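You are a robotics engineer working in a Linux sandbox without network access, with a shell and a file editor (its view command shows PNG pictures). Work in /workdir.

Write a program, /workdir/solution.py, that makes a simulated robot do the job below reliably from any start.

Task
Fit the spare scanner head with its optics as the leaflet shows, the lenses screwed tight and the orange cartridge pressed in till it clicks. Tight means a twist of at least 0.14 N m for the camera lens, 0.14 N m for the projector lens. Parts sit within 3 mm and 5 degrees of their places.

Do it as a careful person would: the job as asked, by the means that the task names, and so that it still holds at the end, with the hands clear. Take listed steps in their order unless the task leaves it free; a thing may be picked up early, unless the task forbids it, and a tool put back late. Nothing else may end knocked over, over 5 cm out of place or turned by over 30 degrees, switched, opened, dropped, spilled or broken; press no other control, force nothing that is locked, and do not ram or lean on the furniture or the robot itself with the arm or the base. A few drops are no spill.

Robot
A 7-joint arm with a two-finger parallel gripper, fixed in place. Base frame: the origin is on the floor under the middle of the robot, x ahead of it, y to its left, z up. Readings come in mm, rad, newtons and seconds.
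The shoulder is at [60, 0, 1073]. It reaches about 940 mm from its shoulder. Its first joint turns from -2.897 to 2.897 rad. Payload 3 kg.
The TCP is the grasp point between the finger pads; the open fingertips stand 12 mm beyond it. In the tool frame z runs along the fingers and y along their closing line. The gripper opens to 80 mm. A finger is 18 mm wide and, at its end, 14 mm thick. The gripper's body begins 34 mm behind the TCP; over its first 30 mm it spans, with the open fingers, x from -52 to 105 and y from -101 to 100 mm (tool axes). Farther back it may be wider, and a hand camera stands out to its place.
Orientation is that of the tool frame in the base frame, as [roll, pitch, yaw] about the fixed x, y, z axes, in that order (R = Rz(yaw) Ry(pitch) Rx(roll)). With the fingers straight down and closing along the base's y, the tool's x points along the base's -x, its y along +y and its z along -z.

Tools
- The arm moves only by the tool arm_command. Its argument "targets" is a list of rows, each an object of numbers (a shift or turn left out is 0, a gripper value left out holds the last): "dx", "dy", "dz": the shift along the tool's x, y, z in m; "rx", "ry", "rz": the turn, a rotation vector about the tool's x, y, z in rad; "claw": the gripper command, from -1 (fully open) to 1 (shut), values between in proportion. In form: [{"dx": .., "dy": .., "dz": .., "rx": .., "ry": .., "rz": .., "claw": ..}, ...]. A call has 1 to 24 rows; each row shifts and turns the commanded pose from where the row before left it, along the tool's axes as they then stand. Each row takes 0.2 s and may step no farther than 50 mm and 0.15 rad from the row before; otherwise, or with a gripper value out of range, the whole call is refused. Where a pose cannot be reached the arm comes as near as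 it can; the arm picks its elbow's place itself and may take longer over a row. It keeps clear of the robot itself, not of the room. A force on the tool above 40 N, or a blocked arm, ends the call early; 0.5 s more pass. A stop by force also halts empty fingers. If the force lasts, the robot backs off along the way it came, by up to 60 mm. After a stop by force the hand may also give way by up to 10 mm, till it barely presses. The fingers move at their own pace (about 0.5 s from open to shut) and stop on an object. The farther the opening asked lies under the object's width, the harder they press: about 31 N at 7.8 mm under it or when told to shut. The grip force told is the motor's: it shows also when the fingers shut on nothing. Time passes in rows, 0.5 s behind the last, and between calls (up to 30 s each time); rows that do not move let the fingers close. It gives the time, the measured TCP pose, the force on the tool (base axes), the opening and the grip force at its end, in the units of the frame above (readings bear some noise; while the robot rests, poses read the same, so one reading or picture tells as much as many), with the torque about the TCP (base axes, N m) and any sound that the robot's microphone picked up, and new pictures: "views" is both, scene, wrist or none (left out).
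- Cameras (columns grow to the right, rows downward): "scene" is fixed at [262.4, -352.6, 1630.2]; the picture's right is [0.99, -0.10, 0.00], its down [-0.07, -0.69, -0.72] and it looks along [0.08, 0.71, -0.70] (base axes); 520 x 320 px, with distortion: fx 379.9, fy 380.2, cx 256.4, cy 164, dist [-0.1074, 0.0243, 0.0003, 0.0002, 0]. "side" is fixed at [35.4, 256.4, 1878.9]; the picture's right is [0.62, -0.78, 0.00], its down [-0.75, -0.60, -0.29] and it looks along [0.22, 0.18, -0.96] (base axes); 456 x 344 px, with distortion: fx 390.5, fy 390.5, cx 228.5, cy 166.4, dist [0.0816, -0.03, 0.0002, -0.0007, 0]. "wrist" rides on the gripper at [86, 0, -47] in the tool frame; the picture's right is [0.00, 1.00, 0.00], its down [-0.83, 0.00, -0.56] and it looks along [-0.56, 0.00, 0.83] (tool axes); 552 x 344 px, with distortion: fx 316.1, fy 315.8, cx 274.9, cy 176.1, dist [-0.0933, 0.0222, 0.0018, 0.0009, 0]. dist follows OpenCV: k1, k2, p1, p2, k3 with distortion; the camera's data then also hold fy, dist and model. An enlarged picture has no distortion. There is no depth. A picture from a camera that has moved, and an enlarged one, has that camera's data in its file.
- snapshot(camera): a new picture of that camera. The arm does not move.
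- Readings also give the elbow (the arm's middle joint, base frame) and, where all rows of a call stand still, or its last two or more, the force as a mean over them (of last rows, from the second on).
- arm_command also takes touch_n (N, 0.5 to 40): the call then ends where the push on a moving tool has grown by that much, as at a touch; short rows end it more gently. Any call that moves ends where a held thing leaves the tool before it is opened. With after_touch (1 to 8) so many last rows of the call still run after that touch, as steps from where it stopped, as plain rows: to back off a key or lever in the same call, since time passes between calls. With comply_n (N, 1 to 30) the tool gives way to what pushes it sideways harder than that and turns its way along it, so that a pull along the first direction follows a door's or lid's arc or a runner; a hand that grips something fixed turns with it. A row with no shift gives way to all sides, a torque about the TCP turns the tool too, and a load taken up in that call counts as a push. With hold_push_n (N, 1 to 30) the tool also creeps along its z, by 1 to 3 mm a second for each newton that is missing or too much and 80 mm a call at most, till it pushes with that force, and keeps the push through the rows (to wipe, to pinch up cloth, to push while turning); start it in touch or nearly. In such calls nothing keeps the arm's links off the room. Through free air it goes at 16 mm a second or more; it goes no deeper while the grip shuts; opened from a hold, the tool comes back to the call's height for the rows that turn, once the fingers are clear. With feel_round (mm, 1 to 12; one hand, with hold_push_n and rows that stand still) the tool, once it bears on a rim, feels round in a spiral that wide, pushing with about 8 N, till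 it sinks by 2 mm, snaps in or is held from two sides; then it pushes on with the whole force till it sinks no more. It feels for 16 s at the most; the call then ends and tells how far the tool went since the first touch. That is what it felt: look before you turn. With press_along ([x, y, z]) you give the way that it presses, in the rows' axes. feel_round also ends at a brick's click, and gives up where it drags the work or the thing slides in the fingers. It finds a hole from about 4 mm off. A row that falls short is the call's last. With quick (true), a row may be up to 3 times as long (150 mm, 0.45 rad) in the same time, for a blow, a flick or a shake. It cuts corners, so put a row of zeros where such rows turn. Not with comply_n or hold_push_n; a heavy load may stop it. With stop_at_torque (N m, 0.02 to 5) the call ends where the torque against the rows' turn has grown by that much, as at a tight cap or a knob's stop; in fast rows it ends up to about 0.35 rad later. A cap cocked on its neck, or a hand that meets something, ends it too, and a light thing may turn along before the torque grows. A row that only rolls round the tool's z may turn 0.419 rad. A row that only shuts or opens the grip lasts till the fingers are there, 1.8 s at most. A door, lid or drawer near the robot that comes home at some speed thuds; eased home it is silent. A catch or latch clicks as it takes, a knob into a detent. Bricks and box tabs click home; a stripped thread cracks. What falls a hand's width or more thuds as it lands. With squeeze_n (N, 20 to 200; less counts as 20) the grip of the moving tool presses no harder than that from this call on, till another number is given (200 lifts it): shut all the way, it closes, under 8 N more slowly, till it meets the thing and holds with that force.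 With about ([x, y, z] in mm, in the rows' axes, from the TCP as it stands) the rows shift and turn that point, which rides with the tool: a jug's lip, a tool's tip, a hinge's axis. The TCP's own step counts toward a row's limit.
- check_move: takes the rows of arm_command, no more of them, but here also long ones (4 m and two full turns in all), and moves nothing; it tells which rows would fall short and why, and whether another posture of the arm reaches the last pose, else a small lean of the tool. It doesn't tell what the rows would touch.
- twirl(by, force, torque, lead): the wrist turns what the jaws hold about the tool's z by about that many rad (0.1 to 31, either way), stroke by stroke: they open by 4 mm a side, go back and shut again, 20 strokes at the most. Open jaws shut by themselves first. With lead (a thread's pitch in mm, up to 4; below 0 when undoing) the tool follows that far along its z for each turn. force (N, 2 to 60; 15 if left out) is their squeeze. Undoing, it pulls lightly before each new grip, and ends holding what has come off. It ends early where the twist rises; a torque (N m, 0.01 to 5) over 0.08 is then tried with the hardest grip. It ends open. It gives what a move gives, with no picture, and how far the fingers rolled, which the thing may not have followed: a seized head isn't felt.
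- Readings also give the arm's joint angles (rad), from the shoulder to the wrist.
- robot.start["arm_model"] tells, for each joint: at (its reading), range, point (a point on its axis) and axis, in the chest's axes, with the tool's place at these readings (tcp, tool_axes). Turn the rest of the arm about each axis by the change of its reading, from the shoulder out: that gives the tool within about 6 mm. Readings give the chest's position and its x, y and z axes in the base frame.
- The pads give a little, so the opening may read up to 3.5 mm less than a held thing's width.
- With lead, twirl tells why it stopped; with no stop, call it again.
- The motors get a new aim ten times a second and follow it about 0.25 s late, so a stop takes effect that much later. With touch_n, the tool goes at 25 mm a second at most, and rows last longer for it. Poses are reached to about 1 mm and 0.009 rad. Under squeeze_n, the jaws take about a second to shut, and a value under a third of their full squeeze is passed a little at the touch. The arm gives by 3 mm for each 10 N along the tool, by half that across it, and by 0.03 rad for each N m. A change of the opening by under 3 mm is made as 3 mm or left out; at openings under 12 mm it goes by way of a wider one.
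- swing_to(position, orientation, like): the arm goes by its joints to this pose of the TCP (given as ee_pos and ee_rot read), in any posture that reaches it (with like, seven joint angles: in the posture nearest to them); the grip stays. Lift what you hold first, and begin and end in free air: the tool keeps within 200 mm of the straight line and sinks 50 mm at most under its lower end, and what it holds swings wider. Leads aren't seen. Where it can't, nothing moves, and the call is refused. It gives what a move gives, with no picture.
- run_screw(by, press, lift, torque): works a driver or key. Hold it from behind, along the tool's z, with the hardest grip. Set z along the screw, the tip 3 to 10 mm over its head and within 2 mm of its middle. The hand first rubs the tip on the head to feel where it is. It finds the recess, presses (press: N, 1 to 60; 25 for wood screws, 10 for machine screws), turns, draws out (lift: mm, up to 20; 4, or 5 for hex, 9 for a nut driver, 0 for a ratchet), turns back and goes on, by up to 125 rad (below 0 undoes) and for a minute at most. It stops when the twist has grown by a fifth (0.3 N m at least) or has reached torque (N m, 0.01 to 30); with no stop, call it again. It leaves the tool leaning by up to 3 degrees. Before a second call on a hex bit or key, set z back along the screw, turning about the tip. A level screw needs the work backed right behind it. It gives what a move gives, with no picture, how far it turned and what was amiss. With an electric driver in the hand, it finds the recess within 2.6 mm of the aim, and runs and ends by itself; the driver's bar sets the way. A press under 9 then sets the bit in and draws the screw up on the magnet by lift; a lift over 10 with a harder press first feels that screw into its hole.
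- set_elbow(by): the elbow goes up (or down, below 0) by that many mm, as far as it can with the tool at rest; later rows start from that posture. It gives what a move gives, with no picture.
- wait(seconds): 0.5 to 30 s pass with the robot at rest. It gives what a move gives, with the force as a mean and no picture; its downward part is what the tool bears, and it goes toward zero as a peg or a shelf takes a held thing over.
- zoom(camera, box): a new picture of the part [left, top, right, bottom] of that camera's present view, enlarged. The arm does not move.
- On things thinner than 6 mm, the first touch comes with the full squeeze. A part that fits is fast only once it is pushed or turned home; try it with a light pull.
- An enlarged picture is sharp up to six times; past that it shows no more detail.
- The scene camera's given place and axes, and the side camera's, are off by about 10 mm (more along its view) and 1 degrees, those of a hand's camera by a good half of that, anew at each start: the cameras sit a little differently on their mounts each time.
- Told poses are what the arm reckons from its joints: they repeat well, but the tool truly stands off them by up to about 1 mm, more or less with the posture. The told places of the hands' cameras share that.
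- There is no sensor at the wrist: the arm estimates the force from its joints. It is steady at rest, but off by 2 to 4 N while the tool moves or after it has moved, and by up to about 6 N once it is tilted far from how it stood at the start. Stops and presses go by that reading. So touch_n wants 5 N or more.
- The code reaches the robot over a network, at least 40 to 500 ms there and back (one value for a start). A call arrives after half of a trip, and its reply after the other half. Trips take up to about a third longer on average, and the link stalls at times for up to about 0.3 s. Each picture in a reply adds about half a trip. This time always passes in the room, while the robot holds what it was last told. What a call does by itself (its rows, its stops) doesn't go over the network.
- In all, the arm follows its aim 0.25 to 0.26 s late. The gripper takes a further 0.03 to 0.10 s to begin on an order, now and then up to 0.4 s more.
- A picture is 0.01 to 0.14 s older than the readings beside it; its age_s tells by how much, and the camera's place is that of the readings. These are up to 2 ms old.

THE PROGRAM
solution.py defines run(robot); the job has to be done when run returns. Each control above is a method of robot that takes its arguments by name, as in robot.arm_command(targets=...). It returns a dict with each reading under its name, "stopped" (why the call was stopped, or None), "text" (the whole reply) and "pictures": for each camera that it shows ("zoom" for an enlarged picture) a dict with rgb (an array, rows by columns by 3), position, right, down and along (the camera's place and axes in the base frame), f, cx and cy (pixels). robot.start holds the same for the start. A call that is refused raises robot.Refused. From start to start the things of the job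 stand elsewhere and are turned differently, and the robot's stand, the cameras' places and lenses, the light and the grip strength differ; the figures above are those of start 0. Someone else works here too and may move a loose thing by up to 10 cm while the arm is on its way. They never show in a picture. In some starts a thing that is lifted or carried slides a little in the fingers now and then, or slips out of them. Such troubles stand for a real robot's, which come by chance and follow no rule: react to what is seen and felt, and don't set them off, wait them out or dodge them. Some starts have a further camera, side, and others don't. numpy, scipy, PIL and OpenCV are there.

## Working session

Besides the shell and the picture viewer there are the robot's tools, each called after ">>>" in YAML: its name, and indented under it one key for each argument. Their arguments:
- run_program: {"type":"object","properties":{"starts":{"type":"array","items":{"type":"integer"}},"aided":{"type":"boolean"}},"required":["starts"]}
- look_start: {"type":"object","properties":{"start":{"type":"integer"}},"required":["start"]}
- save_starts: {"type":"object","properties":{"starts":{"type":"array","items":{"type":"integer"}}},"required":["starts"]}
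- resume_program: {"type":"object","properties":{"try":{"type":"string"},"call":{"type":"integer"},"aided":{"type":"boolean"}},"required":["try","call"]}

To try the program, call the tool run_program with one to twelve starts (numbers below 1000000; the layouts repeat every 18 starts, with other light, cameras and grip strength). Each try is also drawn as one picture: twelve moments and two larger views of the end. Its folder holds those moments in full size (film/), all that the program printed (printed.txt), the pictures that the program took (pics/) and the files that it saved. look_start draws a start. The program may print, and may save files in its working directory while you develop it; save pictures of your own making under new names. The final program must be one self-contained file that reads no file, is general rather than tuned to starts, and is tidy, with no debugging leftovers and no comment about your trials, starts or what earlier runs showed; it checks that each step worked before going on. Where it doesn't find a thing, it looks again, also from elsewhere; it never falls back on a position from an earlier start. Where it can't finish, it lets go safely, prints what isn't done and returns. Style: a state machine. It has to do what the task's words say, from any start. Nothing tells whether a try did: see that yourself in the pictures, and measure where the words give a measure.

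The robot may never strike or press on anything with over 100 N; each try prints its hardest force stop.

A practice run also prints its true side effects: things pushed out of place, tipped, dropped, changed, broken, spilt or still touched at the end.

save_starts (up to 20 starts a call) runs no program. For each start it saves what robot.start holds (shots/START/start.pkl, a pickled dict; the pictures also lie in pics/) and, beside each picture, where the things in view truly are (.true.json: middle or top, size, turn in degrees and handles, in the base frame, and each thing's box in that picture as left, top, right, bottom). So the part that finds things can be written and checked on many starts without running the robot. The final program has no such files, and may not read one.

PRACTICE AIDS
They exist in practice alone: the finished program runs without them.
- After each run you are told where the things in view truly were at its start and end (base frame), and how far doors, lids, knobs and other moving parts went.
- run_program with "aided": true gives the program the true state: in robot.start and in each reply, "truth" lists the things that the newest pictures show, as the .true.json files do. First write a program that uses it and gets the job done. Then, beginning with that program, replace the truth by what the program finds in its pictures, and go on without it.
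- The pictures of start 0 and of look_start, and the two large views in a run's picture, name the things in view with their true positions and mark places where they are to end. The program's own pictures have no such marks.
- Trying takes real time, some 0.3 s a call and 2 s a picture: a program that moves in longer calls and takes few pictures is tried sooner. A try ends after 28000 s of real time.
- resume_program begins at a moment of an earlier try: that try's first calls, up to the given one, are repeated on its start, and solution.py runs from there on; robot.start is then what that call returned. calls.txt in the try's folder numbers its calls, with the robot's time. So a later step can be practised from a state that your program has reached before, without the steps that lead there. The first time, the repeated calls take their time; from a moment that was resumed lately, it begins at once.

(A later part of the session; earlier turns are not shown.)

```bash
cd /workdir && cat src/b_vision.py
```

```text
# ---------------------------------------------------------------- vision

class View:
    """A picture, balanced to the white of the room, and its camera's frame."""

    def __init__(self, picture, camera, cover=()):
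        self.camera = camera
        self.focal = np.array([picture["f"], picture.get("fy", picture["f"])])
        self.centre = np.array([picture["cx"], picture["cy"]])
        self.dist = np.array(picture.get("dist", np.zeros(5)), float)
        rgb = picture["rgb"].astype(np.float32) + 1
        pixels = rgb.reshape(-1, 3)[::7]
        grey = pixels[pixels.min(1) > 0.72 * pixels.max(1)]
        white = np.median(grey[grey[:, 1] >= np.percentile(grey[:, 1], 60)], axis=0)
        self.rgb = rgb / white
        self.screens = []       # solids that may hide what is looked for
        self.free = np.zeros(rgb.shape[:2], np.uint8)
        self.free[2:-2, 2:-2] = 1
        for points in cover:
            cv2.fillConvexPoly(self.free, cv2.convexHull(self.project(points).astype(np.int32)), 0)

    @property
    def eye(self):
        return self.camera[:3, 3]

    def project(self, points):
        local = (points - self.eye) @ self.camera[:3, :3]
        flat = np.clip(local[..., :2] / np.maximum(local[..., 2:], 1), -2, 2)
        square = (flat * flat).sum(-1, keepdims=True)
        k1, k2, p1, p2, k3 = self.dist
        skew = np.array([p2, p1])
        gain = 1 + square * (k1 + square * (k2 + square * k3)) + 2 * (flat @ skew)[..., None]
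        return (flat * gain + square * skew) * self.focal + self.centre

    def on_plane(self, pixels, height):
        """Where the rays through these pixels meet a level plane."""
        flat = (np.reshape(pixels, (-1, 1, 2)) - self.centre) / self.focal
        flat = cv2.undistortPoints(flat, np.eye(3), self.dist)[:, 0]
        rays = np.c_[flat, np.ones(len(flat))] @ self.camera[:3, :3].T
        return self.eye + rays * ((height - self.eye[2]) / np.minimum(rays[:, 2:], -0.01))

    @cached_property
    def shades(self):
        """For each colour, an image that is high on things of that colour."""
        red, green, blue = cv2.split(self.rgb)
        light = (red + green + blue) / 3
        return {"blue": blue - (red + green) / 2, "yellow": (red + green) / 2 - blue,
                "orange": red - (green + blue) / 2, "bright": light, "grey": light, "dark": -light}

    @cached_property
    def slopes(self):
        smooth = {name: cv2.GaussianBlur(shade, (0, 0), 1.2) for name, shade in self.shades.items()}
        return {name: np.stack(np.gradient(shade)[::-1], -1) for name, shade in smooth.items()}

    @cached_property
    def masks(self):
        red, green, blue = cv2.split(cv2.GaussianBlur(self.rgb, (0, 0), 1))
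        warm = (blue < 0.55 * red) & (red > 0.2)
        pale = (np.ptp([red, green, blue], axis=0) < 0.15 * green) & (green > 0.25)
        pale = cv2.erode(pale.astype(np.uint8), np.ones((9, 9), np.uint8)) > 0
        return {"blue": (blue > 1.5 * np.maximum(red, green)) & (blue > 0.3),
                "yellow": warm & (green > 0.68 * red), "orange": warm & (green <= 0.68 * red),
                "green": (green > 1.15 * red) & (blue > 1.05 * red) & (green > 0.95 * blue),
                "pale": pale, "grey": pale & (norm(self.slopes["grey"], axis=-1) > FAINTEST_EDGE / 2),
                "bright": green > 0.45, "dark": green < 0.45}

    def read(self, image, pixels):
        """The image at the nearest pixels."""
        columns, rows = np.moveaxis(np.rint(pixels).astype(int), -1, 0)
        return image[np.clip(rows, 0, len(image) - 1), np.clip(columns, 0, image.shape[1] - 1)]

    def edges(self, colour, pixels, normals, span):
        """Along each normal: how far off the colour ends, and how sharply."""
        steps = np.arange(-span - 2, span + 2.1, 0.5)
        spots = pixels[:, None] + steps[:, None] * normals[:, None]
        values = map_coordinates(self.shades[colour], [spots[..., 1], spots[..., 0]],
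                                 order=1, mode="nearest")
        fall = contrast(colour, -2 * gaussian_filter1d(values, 1.4, axis=1, order=1))
        peak = (fall[:, 1:-1] >= fall[:, :-2]) & (fall[:, 1:-1] > fall[:, 2:])
        best = (peak * fall[:, 1:-1] * np.exp(-(steps[1:-1] / span) ** 2)).argmax(1)
        rows = np.arange(len(pixels))
        before, top, after = (fall[rows, best + k] for k in range(3))
        shift = np.clip((after - before) / (2 * (2 * top - before - after) + 1e-9), -1, 1)
        return steps[best + 1] + shift / 2, top * peak[rows, best]


ANGLES = np.linspace(0, 2 * np.pi, 40, endpoint=False)
CIRCLE = np.stack([np.cos(ANGLES), np.sin(ANGLES), 0 * ANGLES], 1)
TANGENTS = np.cross([0, 0, 1], CIRCLE)
FAINTEST_EDGE = 0.025


def contrast(colour, fall):
    """A grey thing may be lighter or darker than what lies behind it."""
    return np.abs(fall) if colour == "grey" else fall


def round_outline(piece, eye):
    """Points and tangents on the silhouette of a Round, and its two end circles."""
    low = CIRCLE * piece.low_radius + [0, piece.offset, piece.low]
    high = CIRCLE * piece.high_radius + [0, piece.offset, piece.high]
    if piece.low == piece.high:
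        return high, TANGENTS, high
    facing = (np.cross(TANGENTS, high - low) * (eye - low)).sum(1)
    front = (facing > 0) != piece.hole
    on_low, on_high = front != (eye[2] < piece.low), front != (eye[2] > piece.high)
    points, tangents = [low[on_low], high[on_high]], [TANGENTS[on_low], TANGENTS[on_high]]
    if not piece.hole:
        count = int(abs(piece.high - piece.low) / 3)
        for k in np.flatnonzero(front != np.roll(front, 1)):
            share = facing[k] / (facing[k] - facing[k - 1])
            start, end = (ring[k] + share * (ring[k - 1] - ring[k]) for ring in (low, high))
            points.append(np.linspace(start, end, count + 2)[1:-1])
            tangents.append(np.tile((end - start) / norm(end - start), (count, 1)))
    return np.vstack(points), np.vstack(tangents), np.vstack([low, high])


def outline(view, part):
    """The part's outline in this view: its own points, their pixels and outward normals."""
    eye = apply(inv(part.place), view.eye)
    rounds = [piece for piece in part.looks[1]
              if piece.low != piece.high or (eye[2] - piece.low) * piece.low >= 0]
    pieces = [round_outline(piece, eye) for piece in rounds]
    hulls = [cv2.convexHull(view.project(apply(part.place, ends)).astype(np.float32))
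             for _, _, ends in pieces]
    found = [(np.empty((0, 3)), np.empty((0, 2)), np.empty((0, 2)))]
    for piece, (points, tangents, _), hull in zip(rounds, pieces, hulls):
        pixels = view.project(apply(part.place, points))
        along = view.project(apply(part.place, points + 0.1 * tangents)) - pixels
        normals = along[:, ::-1] * [1, -1] / (norm(along, axis=1, keepdims=True) + 1e-9)
        outward = ((pixels - hull.mean((0, 1))) * normals).sum(1) > 0
        normals[outward == piece.hole] *= -1
        shown = np.ones(len(points), bool)
        if piece in part.kind.body and len(part.kind.body) == 2:
            other = hulls[hull is hulls[0]]
            shown = np.array([cv2.pointPolygonTest(other, tuple(p), True) < -1 for p in pixels])
        elif part.kind.colour == "yellow" and not piece.hole:
            shown = np.abs(points[:, 0]) > 14
        if view.screens:
            shown &= in_sight(view.eye, apply(part.place, points), view.screens, -0.3)
        found.append((points[shown], pixels[shown], normals[shown]))
    return [np.vstack(column) for column in zip(*found)]


def best_shift(view, colour, pixels, normals, reach):
    """The shift in the picture at which an outline lies best on edges, and its score."""
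    shifts = np.array(list(product(range(-reach, reach + 1), repeat=2)))
    spots = pixels + shifts[:, None]
    fall = -(view.read(view.slopes[colour], spots) * normals).sum(-1) * view.read(view.free, spots)
    scores = np.tanh(contrast(colour, fall) / (2 * FAINTEST_EDGE)).sum(1) / max(len(pixels), 1)
    return shifts[scores.argmax()], scores.max()


def slid(view, part, reach):
    """The part moved on its level to where its outline matches best within reach pixels."""
    _, pixels, normals = outline(view, part)
    shift, score = best_shift(view, part.looks[0], pixels, normals, reach)
    place = part.place.copy()
    place[:3, 3] = view.on_plane(view.project(part.middle) + shift, part.middle[2])[0]
    return Part(part.kind, place, score)


def sightings(view, part, span):
    """The edges found near the outline: the part's points, the edge pixels, their normals."""
    points, pixels, normals = outline(view, part)
    offsets, strength = view.edges(part.looks[0], pixels, normals, span)
    good = (strength > FAINTEST_EDGE) & (view.read(view.free, pixels) > 0)
    return points[good], (pixels + offsets[:, None] * normals)[good], normals[good]


def fitted(view, part):
    """The part shifted and turned on the table till it lies on the edges. A lying lens may nod."""
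    nod = 0.1 * (part.on_side and part.kind in LENSES)
    spread = np.diag([20., 20, 0, nod, nod, 0.3])
    if part.kind is not GUARD:
        spread[3:, 3:] -= np.outer(part.axis, part.axis) @ spread[3:, 3:]
    change = np.zeros(7)        # the seventh value swells the outline, as blur does

    def moved(values):
        return Part(part.kind, nudged(part.place, spread @ values[:6]))

    def misses(values):
        pixels = view.project(apply(moved(values).place, points))
        return ((pixels - found) * normals).sum(1) + 0.4 * values[6]

    for span in (5, 3, 2):
        pixels = outline(view, moved(change))[1]
        points, found, normals = sightings(view, moved(change), span)
        for _ in range(3):
            miss = misses(change)
            slope = np.stack([misses(change + step) - miss for step in np.eye(7) * 1e-3], 1) * 1e3
            weighted = slope.T / (1 + (miss / (0.3 * span)) ** 2)
            change -= np.linalg.solve(weighted @ slope + np.eye(7), weighted @ miss + change)
    result = moved(change)
    tolerance = 0.7 + 0.4 * view.focal[0] / norm(result.middle - view.eye)
    in_view = max(view.read(view.free, pixels).sum(), min(0.5 * len(pixels), 45), 12)
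    faint = part.looks[0] == "grey" or (part.kind is FILTER and part.on_side)
    result.support = min((np.abs(misses(change)) < tolerance).sum() / in_view * (1.25 if faint else 1), 1)
    return result


def candidates(view, shapes, allowed):
    """Places that allowed() accepts where the view shows one of these shapes, the clearest first."""
    colour, rounds = shapes[0].looks
    height, width = view.free.shape
    grid = np.array(list(product(range(6, width, 12), range(6, height, 12))))
    reach = 9 if shapes[0].on_side or rounds[0].low_radius < 16 else 31
    reach += 12 * (colour == "grey")
    near = cv2.dilate(view.masks[colour] * view.free, np.ones((reach, reach), np.uint8))
    grid = grid[view.read(near, grid) > 0]
    if not len(grid):
        return []
    spots = view.on_plane(grid, apply(shapes[0].place, [0, 0, np.mean([piece.high for piece in rounds])])[2])
    guesses = [slid(view, shape.seen_from(frame((x, y, 0))), 7)
               for x, y, _ in spots[allowed(spots)] for shape in shapes]
    tried, found = [], []
    for guess in sorted(guesses, key=lambda part: -part.support):
        if guess.support > 0.3 and not any(
                norm(guess.middle - other.middle) < 10 and guess.axis @ other.axis > 0.5
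                for other in tried):
            tried.append(guess)
            found.append(fitted(view, slid(view, guess, 3)))
    return distinct([part for part in found if part.support > 0.65 and looks_right(view, part)])


def looks_right(view, part):
    """Whether what lies inside the outline has the colour of the part."""
    def on_circle(image, radius, height):
        return view.read(image, view.project(apply(part.place, CIRCLE * radius + [0, 0, height])))

    light = view.shades["bright"]
    if part.kind is PROJECTOR and not part.upright:
        return (part.support > 0.8 and on_circle(view.masks["grey"], 18, -15).mean() > 0.35
                and np.mean([on_circle(view.masks["pale"], 21, height) for height in (-22, -10, 2)]) > 0.9)
    if part.kind is PROJECTOR:
        return (part.support > 0.88 and np.median(on_circle(light, 21, -10)) > 0.37
                and np.percentile(on_circle(light, 10, 25), 80) < 0.72 * np.median(on_circle(light, 17.5, 24))
                and abs(np.median(on_circle(view.shades["blue"], 10, 25)) - 0.07) < 0.14)
    if part.kind is MOUNT and on_circle(view.masks["green"], 29, -7).mean() < 0.4:
        return False
    radius, height = {FILTER: (11, 5), CAMERA: (21, -10), HOOD: (24.5, 7), CARTRIDGE: (5, 0),
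                      GUARD_RING: (27, -4), MOUNT: (15, 0)}[part.kind]
    return on_circle(view.masks[part.kind.colour], radius, height).mean() > 0.6


def distinct(parts):
    """The best supported of those parts that claim the same place."""
    kept = []
    for part in sorted(parts, key=lambda part: -part.support):
        if all(norm((part.middle - other.middle)[:2]) > 0.7 * (part.kind.radius + other.kind.radius)
               for other in kept):
            kept.append(part)
    return kept


def row_of_three(rings):
    """The middle and the heading of three rings in a row at the mounts' pitch, or None."""
    for first, last in combinations([ring.middle for ring in rings], 2):
        middle = (first + last) / 2
        if (abs(norm(last - first) / (2 * MOUNT_PITCH) - 1) < 0.04
                and any(norm(ring.middle - middle) < 6 for ring in rings)):
            return middle, heading(last - first)
    return None


def green_blocks(view):
    """Middle and long-axis heading of each green patch that has the size of the head."""
    mask = cv2.morphologyEx(view.masks["green"].astype(np.uint8), cv2.MORPH_OPEN, np.ones((3, 3)))
    for contour in cv2.findContours(mask, cv2.RETR_EXTERNAL, cv2.CHAIN_APPROX_NONE)[0]:
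        points = view.on_plane(contour, USUAL_TABLE_HEIGHT + 35)[:, :2].astype(np.float32)
        middle, (length, width), angle = cv2.minAreaRect(points)
        if length < width:
            length, width, angle = width, length, angle + 90
        if 250 < length < 450 and 70 < width < 190 and 300 < norm(middle) < 900:
            yield abs(length - 335), np.array(middle), np.radians(angle)


def distance_to(solids, points):
    return np.min([solid.distance(points) for solid in solids], axis=0)


def in_sight(eye, points, solids, margin=2.):
    """Which of the points no solid hides from the eye."""
    rays = points + np.linspace(0, 1, 30)[:, None, None] ** 2 * (eye - points)
    return distance_to(solids, rays).min(0) > margin


def positions(kind, floor):
    """The ways in which a part can rest: upright, on its side and upside down."""
    count = 12 if kind.radius < 15 else 20
    return ([standing(kind, floor=floor)],
            [lying(kind, floor=floor, yaw=2 * np.pi * k / count) for k in range(count)],
            [upended(kind, floor=floor)])[:2 if kind is FILTER else 3]


def parts_in(view, kinds, fixtures, upset=()):
    """The loose parts of these kinds that the view shows.

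    Those of the upset kinds are looked for in every position, and on top of the head too.
    """
    def open_table(points):
        return (np.abs(points[:, :2]) < TABLE_HALF).all(1) & in_sight(view.eye, points, fixtures)

    def close_by(points):
        return open_table(points) & (norm(points - view.eye, axis=1) < 420)

    def on_head(points):
        return close_by(points) & (np.abs(points[:, :2]) < HEAD_HALF).all(1)

    found = []
    for kind in kinds:
        if kind is GUARD:
            row = row_of_three(candidates(view, [standing(GUARD_RING)], open_table))
            if row:
                found.append(fitted(view, standing(GUARD, *row[0][:2], yaw=row[1] % np.pi - np.pi / 2)))
            continue
        usual = 2 if kind is CARTRIDGE else 1
        searches = [(shapes, close_by) for shapes in positions(kind, 0)[usual:]]
        searches += [(shapes, on_head) for shapes in positions(kind, HEAD_HEIGHT)]
        for shapes in positions(kind, 0)[:usual]:
            found += candidates(view, shapes, open_table)
        for shapes, allowed in searches * (kind in upset):
            found += [Part(kind, part.place, part.support - 0.05) for part in candidates(view, shapes, allowed)
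                      if view.read(view.free, outline(view, part)[1]).mean() > 0.95
                      and distance_to(fixtures, part.skin()).min() > -4]
    return distinct([part for part in found if part.support > 0.65 and open_table(part.middle[None])[0]])
```

```bash
cd /workdir && cat src/c_arm.py
```

```text
# ---------------------------------------------------------------- the arm

FULLY_OPEN, EMPTY = 80, 0.8
TOUCH = 8
UPPER_ARM, FOREARM, FOREARM_DIP, WRIST_BACK, WRIST_SIDE = 326.6, 392.8, 0.21, 207, 88
WRIST_RADIUS, ELBOW_SWING = 76, 85
HAND_BODY = np.vstack([solid.skin(14) for solid in (
    box((-19, 19), (-101, 101), (-100, -34)),
    box((-26, 26), (-70, 70), (-100, -55)),
    box((-32, 32), (-45, 45), (-110, -75)),
    Solid(frame((0, 0, -180)), (46, 70)),
    box((-33, 33), (-90, -40), (-210, -120)),
    box((72, 108), (-16, 16), (-78, -37)),       # camera
    box((-52, 72), (-12, 12), (-85, -40)))])


def fingers(opening):
    """Points on each of the two fingers, in the tool frame."""
    finger = np.array([[x * (9 + 1.5 * up), opening / 2 + y * (14 + 12 * up), 12 - 46 * up]
                       for x, y, up in product((-1, 0, 1), (0, 0.5, 1), np.linspace(0, 1, 8))])
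    return finger, finger * [1, -1, 1]


def hand(opening):
    return np.vstack([HAND_BODY, *fingers(opening)])


def camera_frame(picture):
    matrix = frame(picture["position"])
    matrix[:3, :3] = np.array([picture["right"], picture["down"], picture["along"]]).T
    return matrix


def backed(pose, distance):
    """The pose drawn back along the fingers."""
    return np.r_[apply(tool_frame(pose), [0, 0, -distance]), pose[3:]]


def claw(opening):
    return float(np.clip(1 - 2 * opening / FULLY_OPEN, -1, 1))


@dataclass
class Posture:
    """How the arm stands with its elbow up."""
    wrist: np.ndarray
    forearm: np.ndarray     # directions
    fingers: np.ndarray
    bend: float             # of the wrist, in the plane of the arm and across it
    across: float

    def housing(self):
        """The middles of balls that hold the wrist; a nearly straight wrist may be rolled any way."""
        hinges = np.cross(self.forearm, [self.fingers])
        if norm(hinges) < 0.35 or self.bend < 0:
            level = np.cross(self.forearm, [0, 0, 1])
            hinges = CIRCLE[::5, :2] @ [level, np.cross(self.forearm, level)]
        hinges /= norm(hinges, axis=1, keepdims=True)
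        return self.wrist + np.vstack([[0, 0, 0], 90 * hinges, 60 * hinges - 110 * self.forearm])


class Arm:
    """Moves and looks in the bench frame, and keeps track of the commanded pose."""

    def __init__(self, robot):
        self.robot = robot
        self.reply = robot.start
        self.sounds = ""
        self.bench = np.eye(4)
        self.aim = tool_pose(self.tool, 0)
        self.mount = inv(self.tool) @ camera_frame(robot.start["pictures"]["wrist"])
        self.shoulder = np.add(robot.start["chest position"], robot.start["arm_model"]["point"][1])

    @property
    def tool(self):
        turn = Rotation.from_euler("xyz", self.reply["ee_rot"]).as_rotvec()
        return inv(self.bench) @ frame(self.reply["ee_pos"], turn)

    @property
    def pose(self):
        return tool_pose(self.tool, self.aim[3])

    @property
    def width(self):
        return self.reply["width"]

    @property
    def force(self):
        return self.reply["ft_force"] @ self.bench[:3, :3]

    @property
    def twist(self):
        return self.reply["ft_torque"][2]

    def shift_bench(self, change):
        """Let the bench frame be this frame from now on."""
        self.bench = self.bench @ change
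        self.shoulder = apply(inv(change), self.shoulder)
        self.aim = tool_pose(inv(change) @ tool_frame(self.aim), self.aim[3] - heading(change[:, 0]))

    def bearing(self, point):
        return heading(point[:3] - self.shoulder)

    def posture(self, pose):
        tool = tool_frame(pose)
        wrist = behind = apply(tool, [0, 0, -WRIST_BACK])
        for _ in range(3):
            reach = wrist - self.shoulder
            plane = frame(turn=(0, 0, heading(reach)))[:3, :3]
            ahead, across, up = tool[:3, 2] @ plane
            cosine = (reach @ reach + FOREARM ** 2 - UPPER_ARM ** 2) / (2 * norm(reach) * FOREARM)
            slope = np.arcsin(reach[2] / norm(reach)) - np.arccos(min(cosine, 1)) - FOREARM_DIP
            bend = wrap(slope - np.arctan2(up, ahead))
            slope += max(0.2 - bend, 0)
            forearm = plane @ [np.cos(slope), 0, np.sin(slope)]
            inward = tool[:3, 2] * (forearm @ tool[:3, 2]) - forearm
            wrist = behind + WRIST_SIDE * inward / norm(inward)
        return Posture(wrist, forearm, tool[:3, 2], bend, across)

    def reaches(self, pose, ease=0.):
        """Whether the arm takes this pose, with ease (rad) to spare in its wrist."""
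        arm = self.posture(pose)
        last_joint = self.bearing(pose) - pose[3]
        last_joint -= wrap(heading(apply(inv(tool_frame(pose)), arm.wrist)) + last_joint)
        return (norm(arm.wrist - self.shoulder) < UPPER_ARM + FOREARM - 4 - 60 * max(ease, 0)
                and (arm.bend > 0.12 + ease / 2 or (abs(arm.across) < 0.08 and arm.bend > ease - 0.4))
                and abs(last_joint + 0.785) < 2.78 - ease)

    def rows(self, poses):
        frames = [tool_frame(pose) for pose in (self.aim, *poses)]
        steps = [inv(before) @ after for before, after in zip(frames, frames[1:])]
        return [dict(zip(("dx", "dy", "dz", "rx", "ry", "rz"),
                         [*(step[:3, 3] / 1000).tolist(),
                          *Rotation.from_matrix(step[:3, :3]).as_rotvec().tolist()]))
                for step in steps]

    def can_follow(self, poses):
        """Whether the robot itself finds this path within reach."""
        path = [pose for start, goal in zip((self.aim, *poses), poses)
                for pose in between(start, goal, 400, 0.9)]
        try:
            return "fall short" not in self.robot.check_move(targets=self.rows(path))["text"]
        except self.robot.Refused:
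            return False

    def command(self, rows, goal, **options):
        """Run the rows, which lead to goal. Tells whether they ran to their end."""
        self.reply = self.robot.arm_command(targets=rows, **options)
        self.sounds += str(self.reply.get("heard", ""))
        self.aim = np.array(goal, float)
        miss = self.pose - self.aim
        yielded = self.reply["stopped"] or "hold_push_n" in options or norm(miss[:3]) > 3.5
        self.aim += miss * (1 if yielded else 0.3)
        return not self.reply["stopped"]

    def advance(self, goal, step=45, opening=None, **options):
        """Go straight to goal. Tells whether nothing stopped the arm."""
        poses = between(self.aim, np.asarray(goal, float), step, 0.14)
        while poses:
            rows = self.rows(poses[:24])
            if opening is not None:
                rows[0]["claw"] = claw(opening)
            if not self.command(rows, poses[:24][-1], **options):
                return False
            poses = poses[24:]
        return True

    def move(self, goal, **options):
        if not self.advance(goal, **options):
            raise Setback(f"the arm was stopped: {self.reply['stopped']}")

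    def sweep(self, goal, opening=None):
        """Move through free air, raising the elbow again whenever turning has swung it aside."""
        for pose in between(self.aim, np.asarray(goal, float), np.inf, 1):
            self.move(pose, opening=opening)
            plane = frame(self.shoulder, (0, 0, self.bearing(self.posture(pose).wrist)))
            if abs(apply(inv(self.bench @ plane), self.reply["elbow"])[1]) > ELBOW_SWING:
                self.reply = self.robot.set_elbow(by=300)

    def feel(self, goal, near=0., step=4):
        """Go toward goal till something is in the way. Tells whether the hand came near enough.

        The force reading can feign a light touch, so an early stop is tried again more firmly.
        """
        return any(self.advance(goal, step, touch_n=force) or norm((self.pose - goal)[:3]) < near
                   for force in (TOUCH, TOUCH + 5))

    def push(self, force, rows, **options):
        self.command([{}] * rows, self.aim, hold_push_n=force, **options)

    def roll(self, angle, step, **options):
        """Turn the hand clockwise about its own axis. Tells whether nothing stopped it."""
        count = max(1, int(np.ceil(abs(angle) / step)))
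        return self.command([{"rz": angle / count}] * count, self.aim - angle * YAW, **options)

    def grip(self, opening):
        self.command([{"claw": claw(opening)}], self.aim)

    def look(self):
        """A picture from the hand camera, with the fingers masked."""
        self.command([{}], self.aim, views="wrist")
        cover = [apply(self.tool, finger * [1.15, 1, 1.1]) for finger in fingers(self.width - 2)]
        return View(self.reply["pictures"]["wrist"], self.tool @ self.mount, cover)

    def calibrate(self, shots):
        """From (view, tool frame) pairs of the mounts, correct the camera's place and the bench."""
        rings = [standing(MOUNT, 0, y, MOUNT_HEIGHT) for y in MOUNTS_Y]
        spread = np.r_[[6] * 3, [0.015] * 3, 20, 20, 0, 0, 0, 0.05, [0.1] * 3 * len(shots)]

        def pose_cameras(values):
            change = values * spread
            for (view, tool), slack in zip(shots, change[12:].reshape(-1, 3)):
                view.camera = (frame(slack) @ inv(frame(change[6:9], change[9:12])) @ tool
                               @ nudged(self.mount, change))

        def misses(values):
            pose_cameras(values)
            return np.concatenate([values] + [((view.project(points) - found) * normals).sum(1)
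                                              for view, points, found, normals in seen])

        values = np.zeros(len(spread))
        for reach, span in ((16, 3), (0, 3), (0, 2)):
            pose_cameras(values)
            seen = []
            for (view, _), ring in product(shots, rings):
                match = slid(view, ring, reach)
                points, found, normals = sightings(view, match, span)
                if match.support > 0.6 and len(points) > 50:
                    seen.append((view, apply(ring.place, points), found, normals))
            if len(seen) < 2 * len(shots):
                raise Setback("the mounts were not seen clearly")
            fit = least_squares(misses, values, loss="soft_l1", f_scale=1.5)
            values = fit.x
        if np.median(np.abs(fit.fun)) > 0.8:
            raise Setback("the pictures of the mounts do not agree")
        change = values * spread
        self.mount = nudged(self.mount, change)
        self.shift_bench(frame(change[6:9], change[9:12]))
```

```bash
cd /workdir && cat src/d_plan.py
```

```text
# ---------------------------------------------------------------- planning

HOVER, CLOSE = 95, 36
LEAN_TO_TURN, TURNS = -0.38, (1.42, 1.3, 1.15, 1.0)
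HOOD_WALL, HOOD_FLARE = 6, 0.125
YAWS = np.arange(-34, 55) * 0.08
HALF_TURNS = np.arange(-2, 3) * np.pi


@dataclass
class Grasp:
    pose: np.ndarray
    width: float
    purpose: str            # "fit" the part, "turn" its top end upward, or only "shift" it
    spare: float = 16       # how much wider than the part the fingers come down
    skew: tuple = (0, 0)    # the yaw and roll by which the closing pads turn the part

    @property
    def opening(self):
        return min(self.width + self.spare, FULLY_OPEN)

    @property
    def square(self):
        """The pose that would take the part without turning it."""
        return self.pose - [0, 0, 0, self.skew[0], 0, self.skew[1]]

    @property
    def misfit(self):
        """How far the closing line is off square, roughly as an angle."""
        return norm(tool_frame(self.pose)[:3, 1] - tool_frame(self.square)[:3, 1])

    def resembles(self, pose):
        return norm((self.pose - pose)[:3]) < 6 and norm((self.pose - pose)[3:]) < 0.35

    def hold(self, part, tool):
        """The part in the frame of the tool that has closed on it, midway between the pads."""
        miss = apply(inv(tool), self.pose[:3]) * [1, 0, 1]
        return part.seen_from(frame(miss) @ inv(tool_frame(self.square)))


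def grip_at(point, tips, yaw, pitch=0., roll=0., width=0., short=0.):
    """The pose over point with the fingers' lowest corner at the height tips.

    A leaning hand may stay short of the point and hold the part with the ends of its pads.
    """
    drop = (12 + (width / 2 + 20) * abs(np.sin(roll))) * np.cos(pitch) + 9 * abs(np.sin(pitch))
    back = np.sign(pitch) * short * np.array([np.cos(yaw), np.sin(yaw)])
    return np.array([*(point[:2] + back), tips + drop, yaw, pitch, roll])


def guard_grasps(part):
    tips = part.middle[2] - GUARD.height / 2 + GUARD.tips
    tabs = apply(part.place, [[0, -TAB_OFFSET, 0], [0, TAB_OFFSET, 0]])
    yaws = heading(part.place[:, 0]) + HALF_TURNS
    yield [Grasp(grip_at(tab, tips, yaw + np.pi / 2), GUARD.width, "fit")
           for tab, yaw in product(tabs, yaws)]
    for leans in ((0,), (-0.3, 0.3, 0.6)):
        yield [Grasp(grip_at(tab, tips, yaw, lean), TAB_LENGTH, "shift")
               for tab, yaw, lean in product(tabs, yaws, leans)]
    yield [Grasp(grip_at(tab, tips, yaw + np.pi / 2, lean), GUARD.width, "shift")
           for tab, yaw, lean in product(tabs, yaws, (-0.3, 0, 0.3))]


def standing_grasps(part):
    kind, foot = part.kind, part.kind.body[0]
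    tips = part.middle[2] - kind.height / 2 + kind.tips
    width = kind.width if part.upright else foot.low_radius + foot.high_radius

    def around(leans, short=0, purpose="shift"):
        deeper = 5 * (kind in (FILTER, HOOD) and any(leans))
        return [Grasp(grip_at(part.middle, tips - deeper, yaw, lean, short=short), width, purpose, spare)
                for yaw, lean, spare in product(YAWS, leans, (16, 8))]

    yield around((0,), purpose="fit") if part.upright else around((LEAN_TO_TURN,), purpose="turn")
    yield from map(around, ((-0.2, 0.2), (-0.38, 0.4), (0.55, 0.7)))
    for roll in (HOOD_FLARE, 0.3, 0.45, 0.53) * (kind is HOOD and int(part.upright)):
        yield [Grasp(grip_at(part.middle + side * 25 * np.array([-np.sin(yaw), np.cos(yaw), 0]),
                             tips - 7, yaw, lean, side * roll), HOOD_WALL, "shift",
                     skew=(0, side * (roll - HOOD_FLARE)))
               for yaw, lean, side in product(YAWS, (-0.38, -0.25, -0.12, 0, 0.3), (-1, 1))]
    for short in (3, 6, 8)[:2 + (kind is FILTER)]:
        yield around((0.55, 0.7, 0.82, 0.92, 1.0), short)


def lying_grasps(part):
    kind = part.kind
    yaws, width = heading(-part.axis) + HALF_TURNS, 2 * kind.radius
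    tips = max(part.middle[2] - 10, 2.5)
    end_tips = part.middle[2] + 13 if kind is HOOD else tips      # the pads would slip into an open tube
    ends = [part.middle + side * part.axis * (kind.height / 2 - 5) for side in (1, 0, -1)]
    yield [Grasp(grip_at(ends[0], tips, yaw, LEAN_TO_TURN), kind.width, "turn", 16 + width - kind.width)
           for yaw in yaws[::2]]
    for leans, skew, roll, short in (((0, -0.3, 0.3), 0, 0.15, 0), ((0, -0.38, 0.4), 0.5, 0.15, 0),
                                     ((-0.4, 0.6, 0.8, 0.92), 0.5, 0.25, 8)):
        turns = list(product(yaws, leans, np.unique(np.linspace(-skew, skew, 5)), (0, -roll, roll)))
        across = [Grasp(grip_at(end, tips, yaw + skew, lean, roll, width), width, "shift",
                        16 + 20 * abs(skew), (skew, roll))
                  for end, (yaw, lean, skew, roll) in product(ends, turns)]
        endwise = [Grasp(grip_at(part.middle, end_tips, yaw + np.pi / 2 + skew, lean, roll, kind.height, short),
                         kind.height, "shift", 16 + 0.75 * width * abs(skew), (skew, roll))
                   for yaw, lean, skew, roll in turns]
        yield across + endwise


def grasp_choices(part):
    """Groups of grasps of the part, the most useful group first."""
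    if part.kind is GUARD:
        return guard_grasps(part)
    return lying_grasps(part) if part.on_side else standing_grasps(part)


class Bench:
    """What stands where, and the ways for the hand among these things."""

    def __init__(self, arm):
        self.arm = arm
        self.loose, self.fitted = [], []
        self.upset = set()      # the kinds of which a part may have fallen over

    def fixtures(self):
        return [*FURNITURE, *(solid for part in self.fitted for solid in part.solids())]

    def obstacles(self, but=None):
        return self.fixtures() + [solid for part in self.loose if part is not but
                                  for solid in part.solids()]

    def note(self, view, kinds):
        """Bring the loose parts up to date with this view."""
        found = parts_in(view, kinds, self.fixtures(), self.upset)
        for part in self.loose:
            plain = (view.read(view.free, view.project(part.skin())).all()
                     and in_sight(view.eye, part.skin()[::9] + [0, 0, 4], self.obstacles(part)).all())
            support = fitted(view, part).support
            if support > 0.5 or not plain:
                found.append(Part(part.kind, part.place, max(support - 0.1, 0.5)))
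        self.loose = distinct(found)

    def clearance(self, poses, opening, held=None, but=None):
        """The least gap between the hand, with what it holds, and the things around."""
        shape = np.vstack([hand(opening), *([held.skin()] if held else [])])
        solids, least = self.obstacles(but), np.inf
        for pose in poses:
            points, housing = apply(tool_frame(pose), shape), self.arm.posture(pose).housing()
            near = [solid for solid in solids if solid.distance(pose[:3]) < 150] + list(FURNITURE[-2:])
            least = min(least, distance_to(near, points).min(), 3 * points[:, 2].min() + 2,
                        min(distance_to(solids, housing).min(), housing[:, 2].min()) - WRIST_RADIUS)
            if least < 0:
                break
        return least

    def room_for(self, grasp, part, ease):
        """The clearance on the way into the grasp; none if the arm lacks that ease there."""
        way = [grasp.pose, backed(grasp.pose, 30), backed(grasp.pose, HOVER)]
        if all(self.arm.reaches(pose, ease) for pose in way[::2]):
            return self.clearance(way, grasp.opening, but=part)
        return 0

    def sight_of(self, part, pose):
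        """The share of the part that nothing hides from the hand camera at this pose."""
        eye = (tool_frame(pose) @ self.arm.mount)[:3, 3]
        around = apply(part.place, CIRCLE[::8] * part.kind.radius / 2)
        return in_sight(eye, around, self.obstacles(part)).mean()

    def grasps(self, part):
        """The grasps of the part that are in reach and leave room, the best first."""
        def best(rated, count):
            return [grasp for _, grasp in sorted(rated, key=lambda entry: -entry[0])[:count]]

        doubtful = []
        for group in grasp_choices(part):
            good = []
            for grasp in group:
                room = self.room_for(grasp, part, -0.6)
                handy = np.pi / 2 * (part.kind is GUARD and grasp.purpose == "fit")
                merit = (min(room, 9) + min(grasp.spare, 16) / 3 - abs(grasp.pose[3] - handy)
                         - 6 * grasp.misfit - 0.5 * grasp.pose[2]
                         - 2 * abs(self.arm.posture(grasp.pose).across))
                if room > 1:
                    merit += 5 * self.sight_of(part, backed(grasp.pose, CLOSE))
                if room >= 4 and self.room_for(grasp, part, 0):
                    good.append((merit, grasp))
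                elif room > 1:
                    doubtful.append((merit, grasp))
            yield from best(good, 4)
        yield from best(doubtful, 30)

    def grasps_if_alone(self, part):
        """The best grasps that the part would have with no other loose part on the table."""
        alone = Bench(self.arm)
        alone.fitted = self.fitted
        return list(islice(alone.grasps(part), 8))

    def hinders(self, part, grasp):
        points = np.vstack([apply(tool_frame(backed(grasp.pose, distance)), hand(grasp.opening))
                            for distance in (0, 30, HOVER)])
        housing = self.arm.posture(grasp.pose).housing()
        return min(distance_to(part.solids(), points).min(),
                   distance_to(part.solids(), housing).min() - WRIST_RADIUS) < 6

    def routes(self, goal, opening, held=None):
        """Clear ways from the arm's pose to goal, the lowest and shortest first."""
        start = self.arm.aim
        at_ends = self.clearance([start, goal], opening, held)
        margins = sorted({min(margin, at_ends - 1) for margin in (14, 4)}, reverse=True)
        for margin, rise, lane in product(margins, (0, 20, 45, 80, 130), (None, -20, -110, -250)):
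            level = max(start[2], goal[2]) + rise
            way = [np.r_[pose[:2], level, pose[3:]] for pose in (start, goal)]
            if lane is not None:
                way[1:1] = [np.r_[min(pose[0], lane), pose[1:]] for pose in way]
            way = [pose for before, pose in zip((start, *way), (*way, goal))
                   if np.abs(pose - before).max() > 1e-6]
            poses = [pose for before, after in zip((start, *way), way)
                     for pose in between(before, after, 25, 0.2)]
            if all(self.arm.reaches(pose, -0.6) for pose in poses[:-1]) and all(
                    self.clearance([pose], opening, held) >= margin for pose in poses):
                yield way

    def way_to(self, goal, opening, held=None, then=()):
        """A clear way to goal that the robot can follow, and on through then; or None."""
        for way in islice(self.routes(np.array(goal, float), opening, held), 2):
            if self.arm.can_follow([*way, *then]):
                return way
        return None

    def rests(self, held, grasp, shunned, wanted):
        """Poses that set the held part on free table, first those where it is easy to take.

        They keep it off the shunned solids and out of the way of the wanted grasps.
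        """
        for turn in TURNS if grasp.purpose == "turn" else (0,):
            low = np.r_[0, 0, 0, 0, grasp.square[4:]] + turn * PITCH
            low -= apply(tool_frame(low), held.skin())[:, 2].min() * UP
            if apply(tool_frame(low), hand(grasp.opening))[:, 2].min() > 3:
                break
        here = self.arm.aim
        poses = [low + [x, y, 0, yaw, 0, 0]
                 for x, y, yaw in product(range(-150, 30, 30), range(-400, 401, 40), YAWS[2::4])]
        awkward = []
        for pose in sorted(poses, key=lambda pose: norm((pose - here)[:2]) + 50 * abs(pose[3] - here[3])
                           + 1500 * max(abs(self.arm.posture(pose).across), 0.3)):
            part = held.seen_from(tool_frame(pose)).settled()
            if (self.arm.reaches(pose, 0.2)
                    and (np.abs(part.skin()[:, :2]) < np.subtract(TABLE_HALF, 15)).all()
                    and distance_to(self.obstacles() + shunned, part.skin()).min() > 20
                    and self.clearance([pose, pose + 50 * UP], grasp.opening) > 7
                    and not any(self.hinders(part, other) for other in wanted)):
                if self.easy_to_take(part):
                    yield pose, part
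                else:
                    awkward.append((pose, part))
        yield from awkward

    def easy_to_take(self, part):
        return any(abs(grasp.pose[3]) < 2 and grasp.spare >= 16 and self.room_for(grasp, part, 0.3) > 7
                   for grasp in next(grasp_choices(part)))
```

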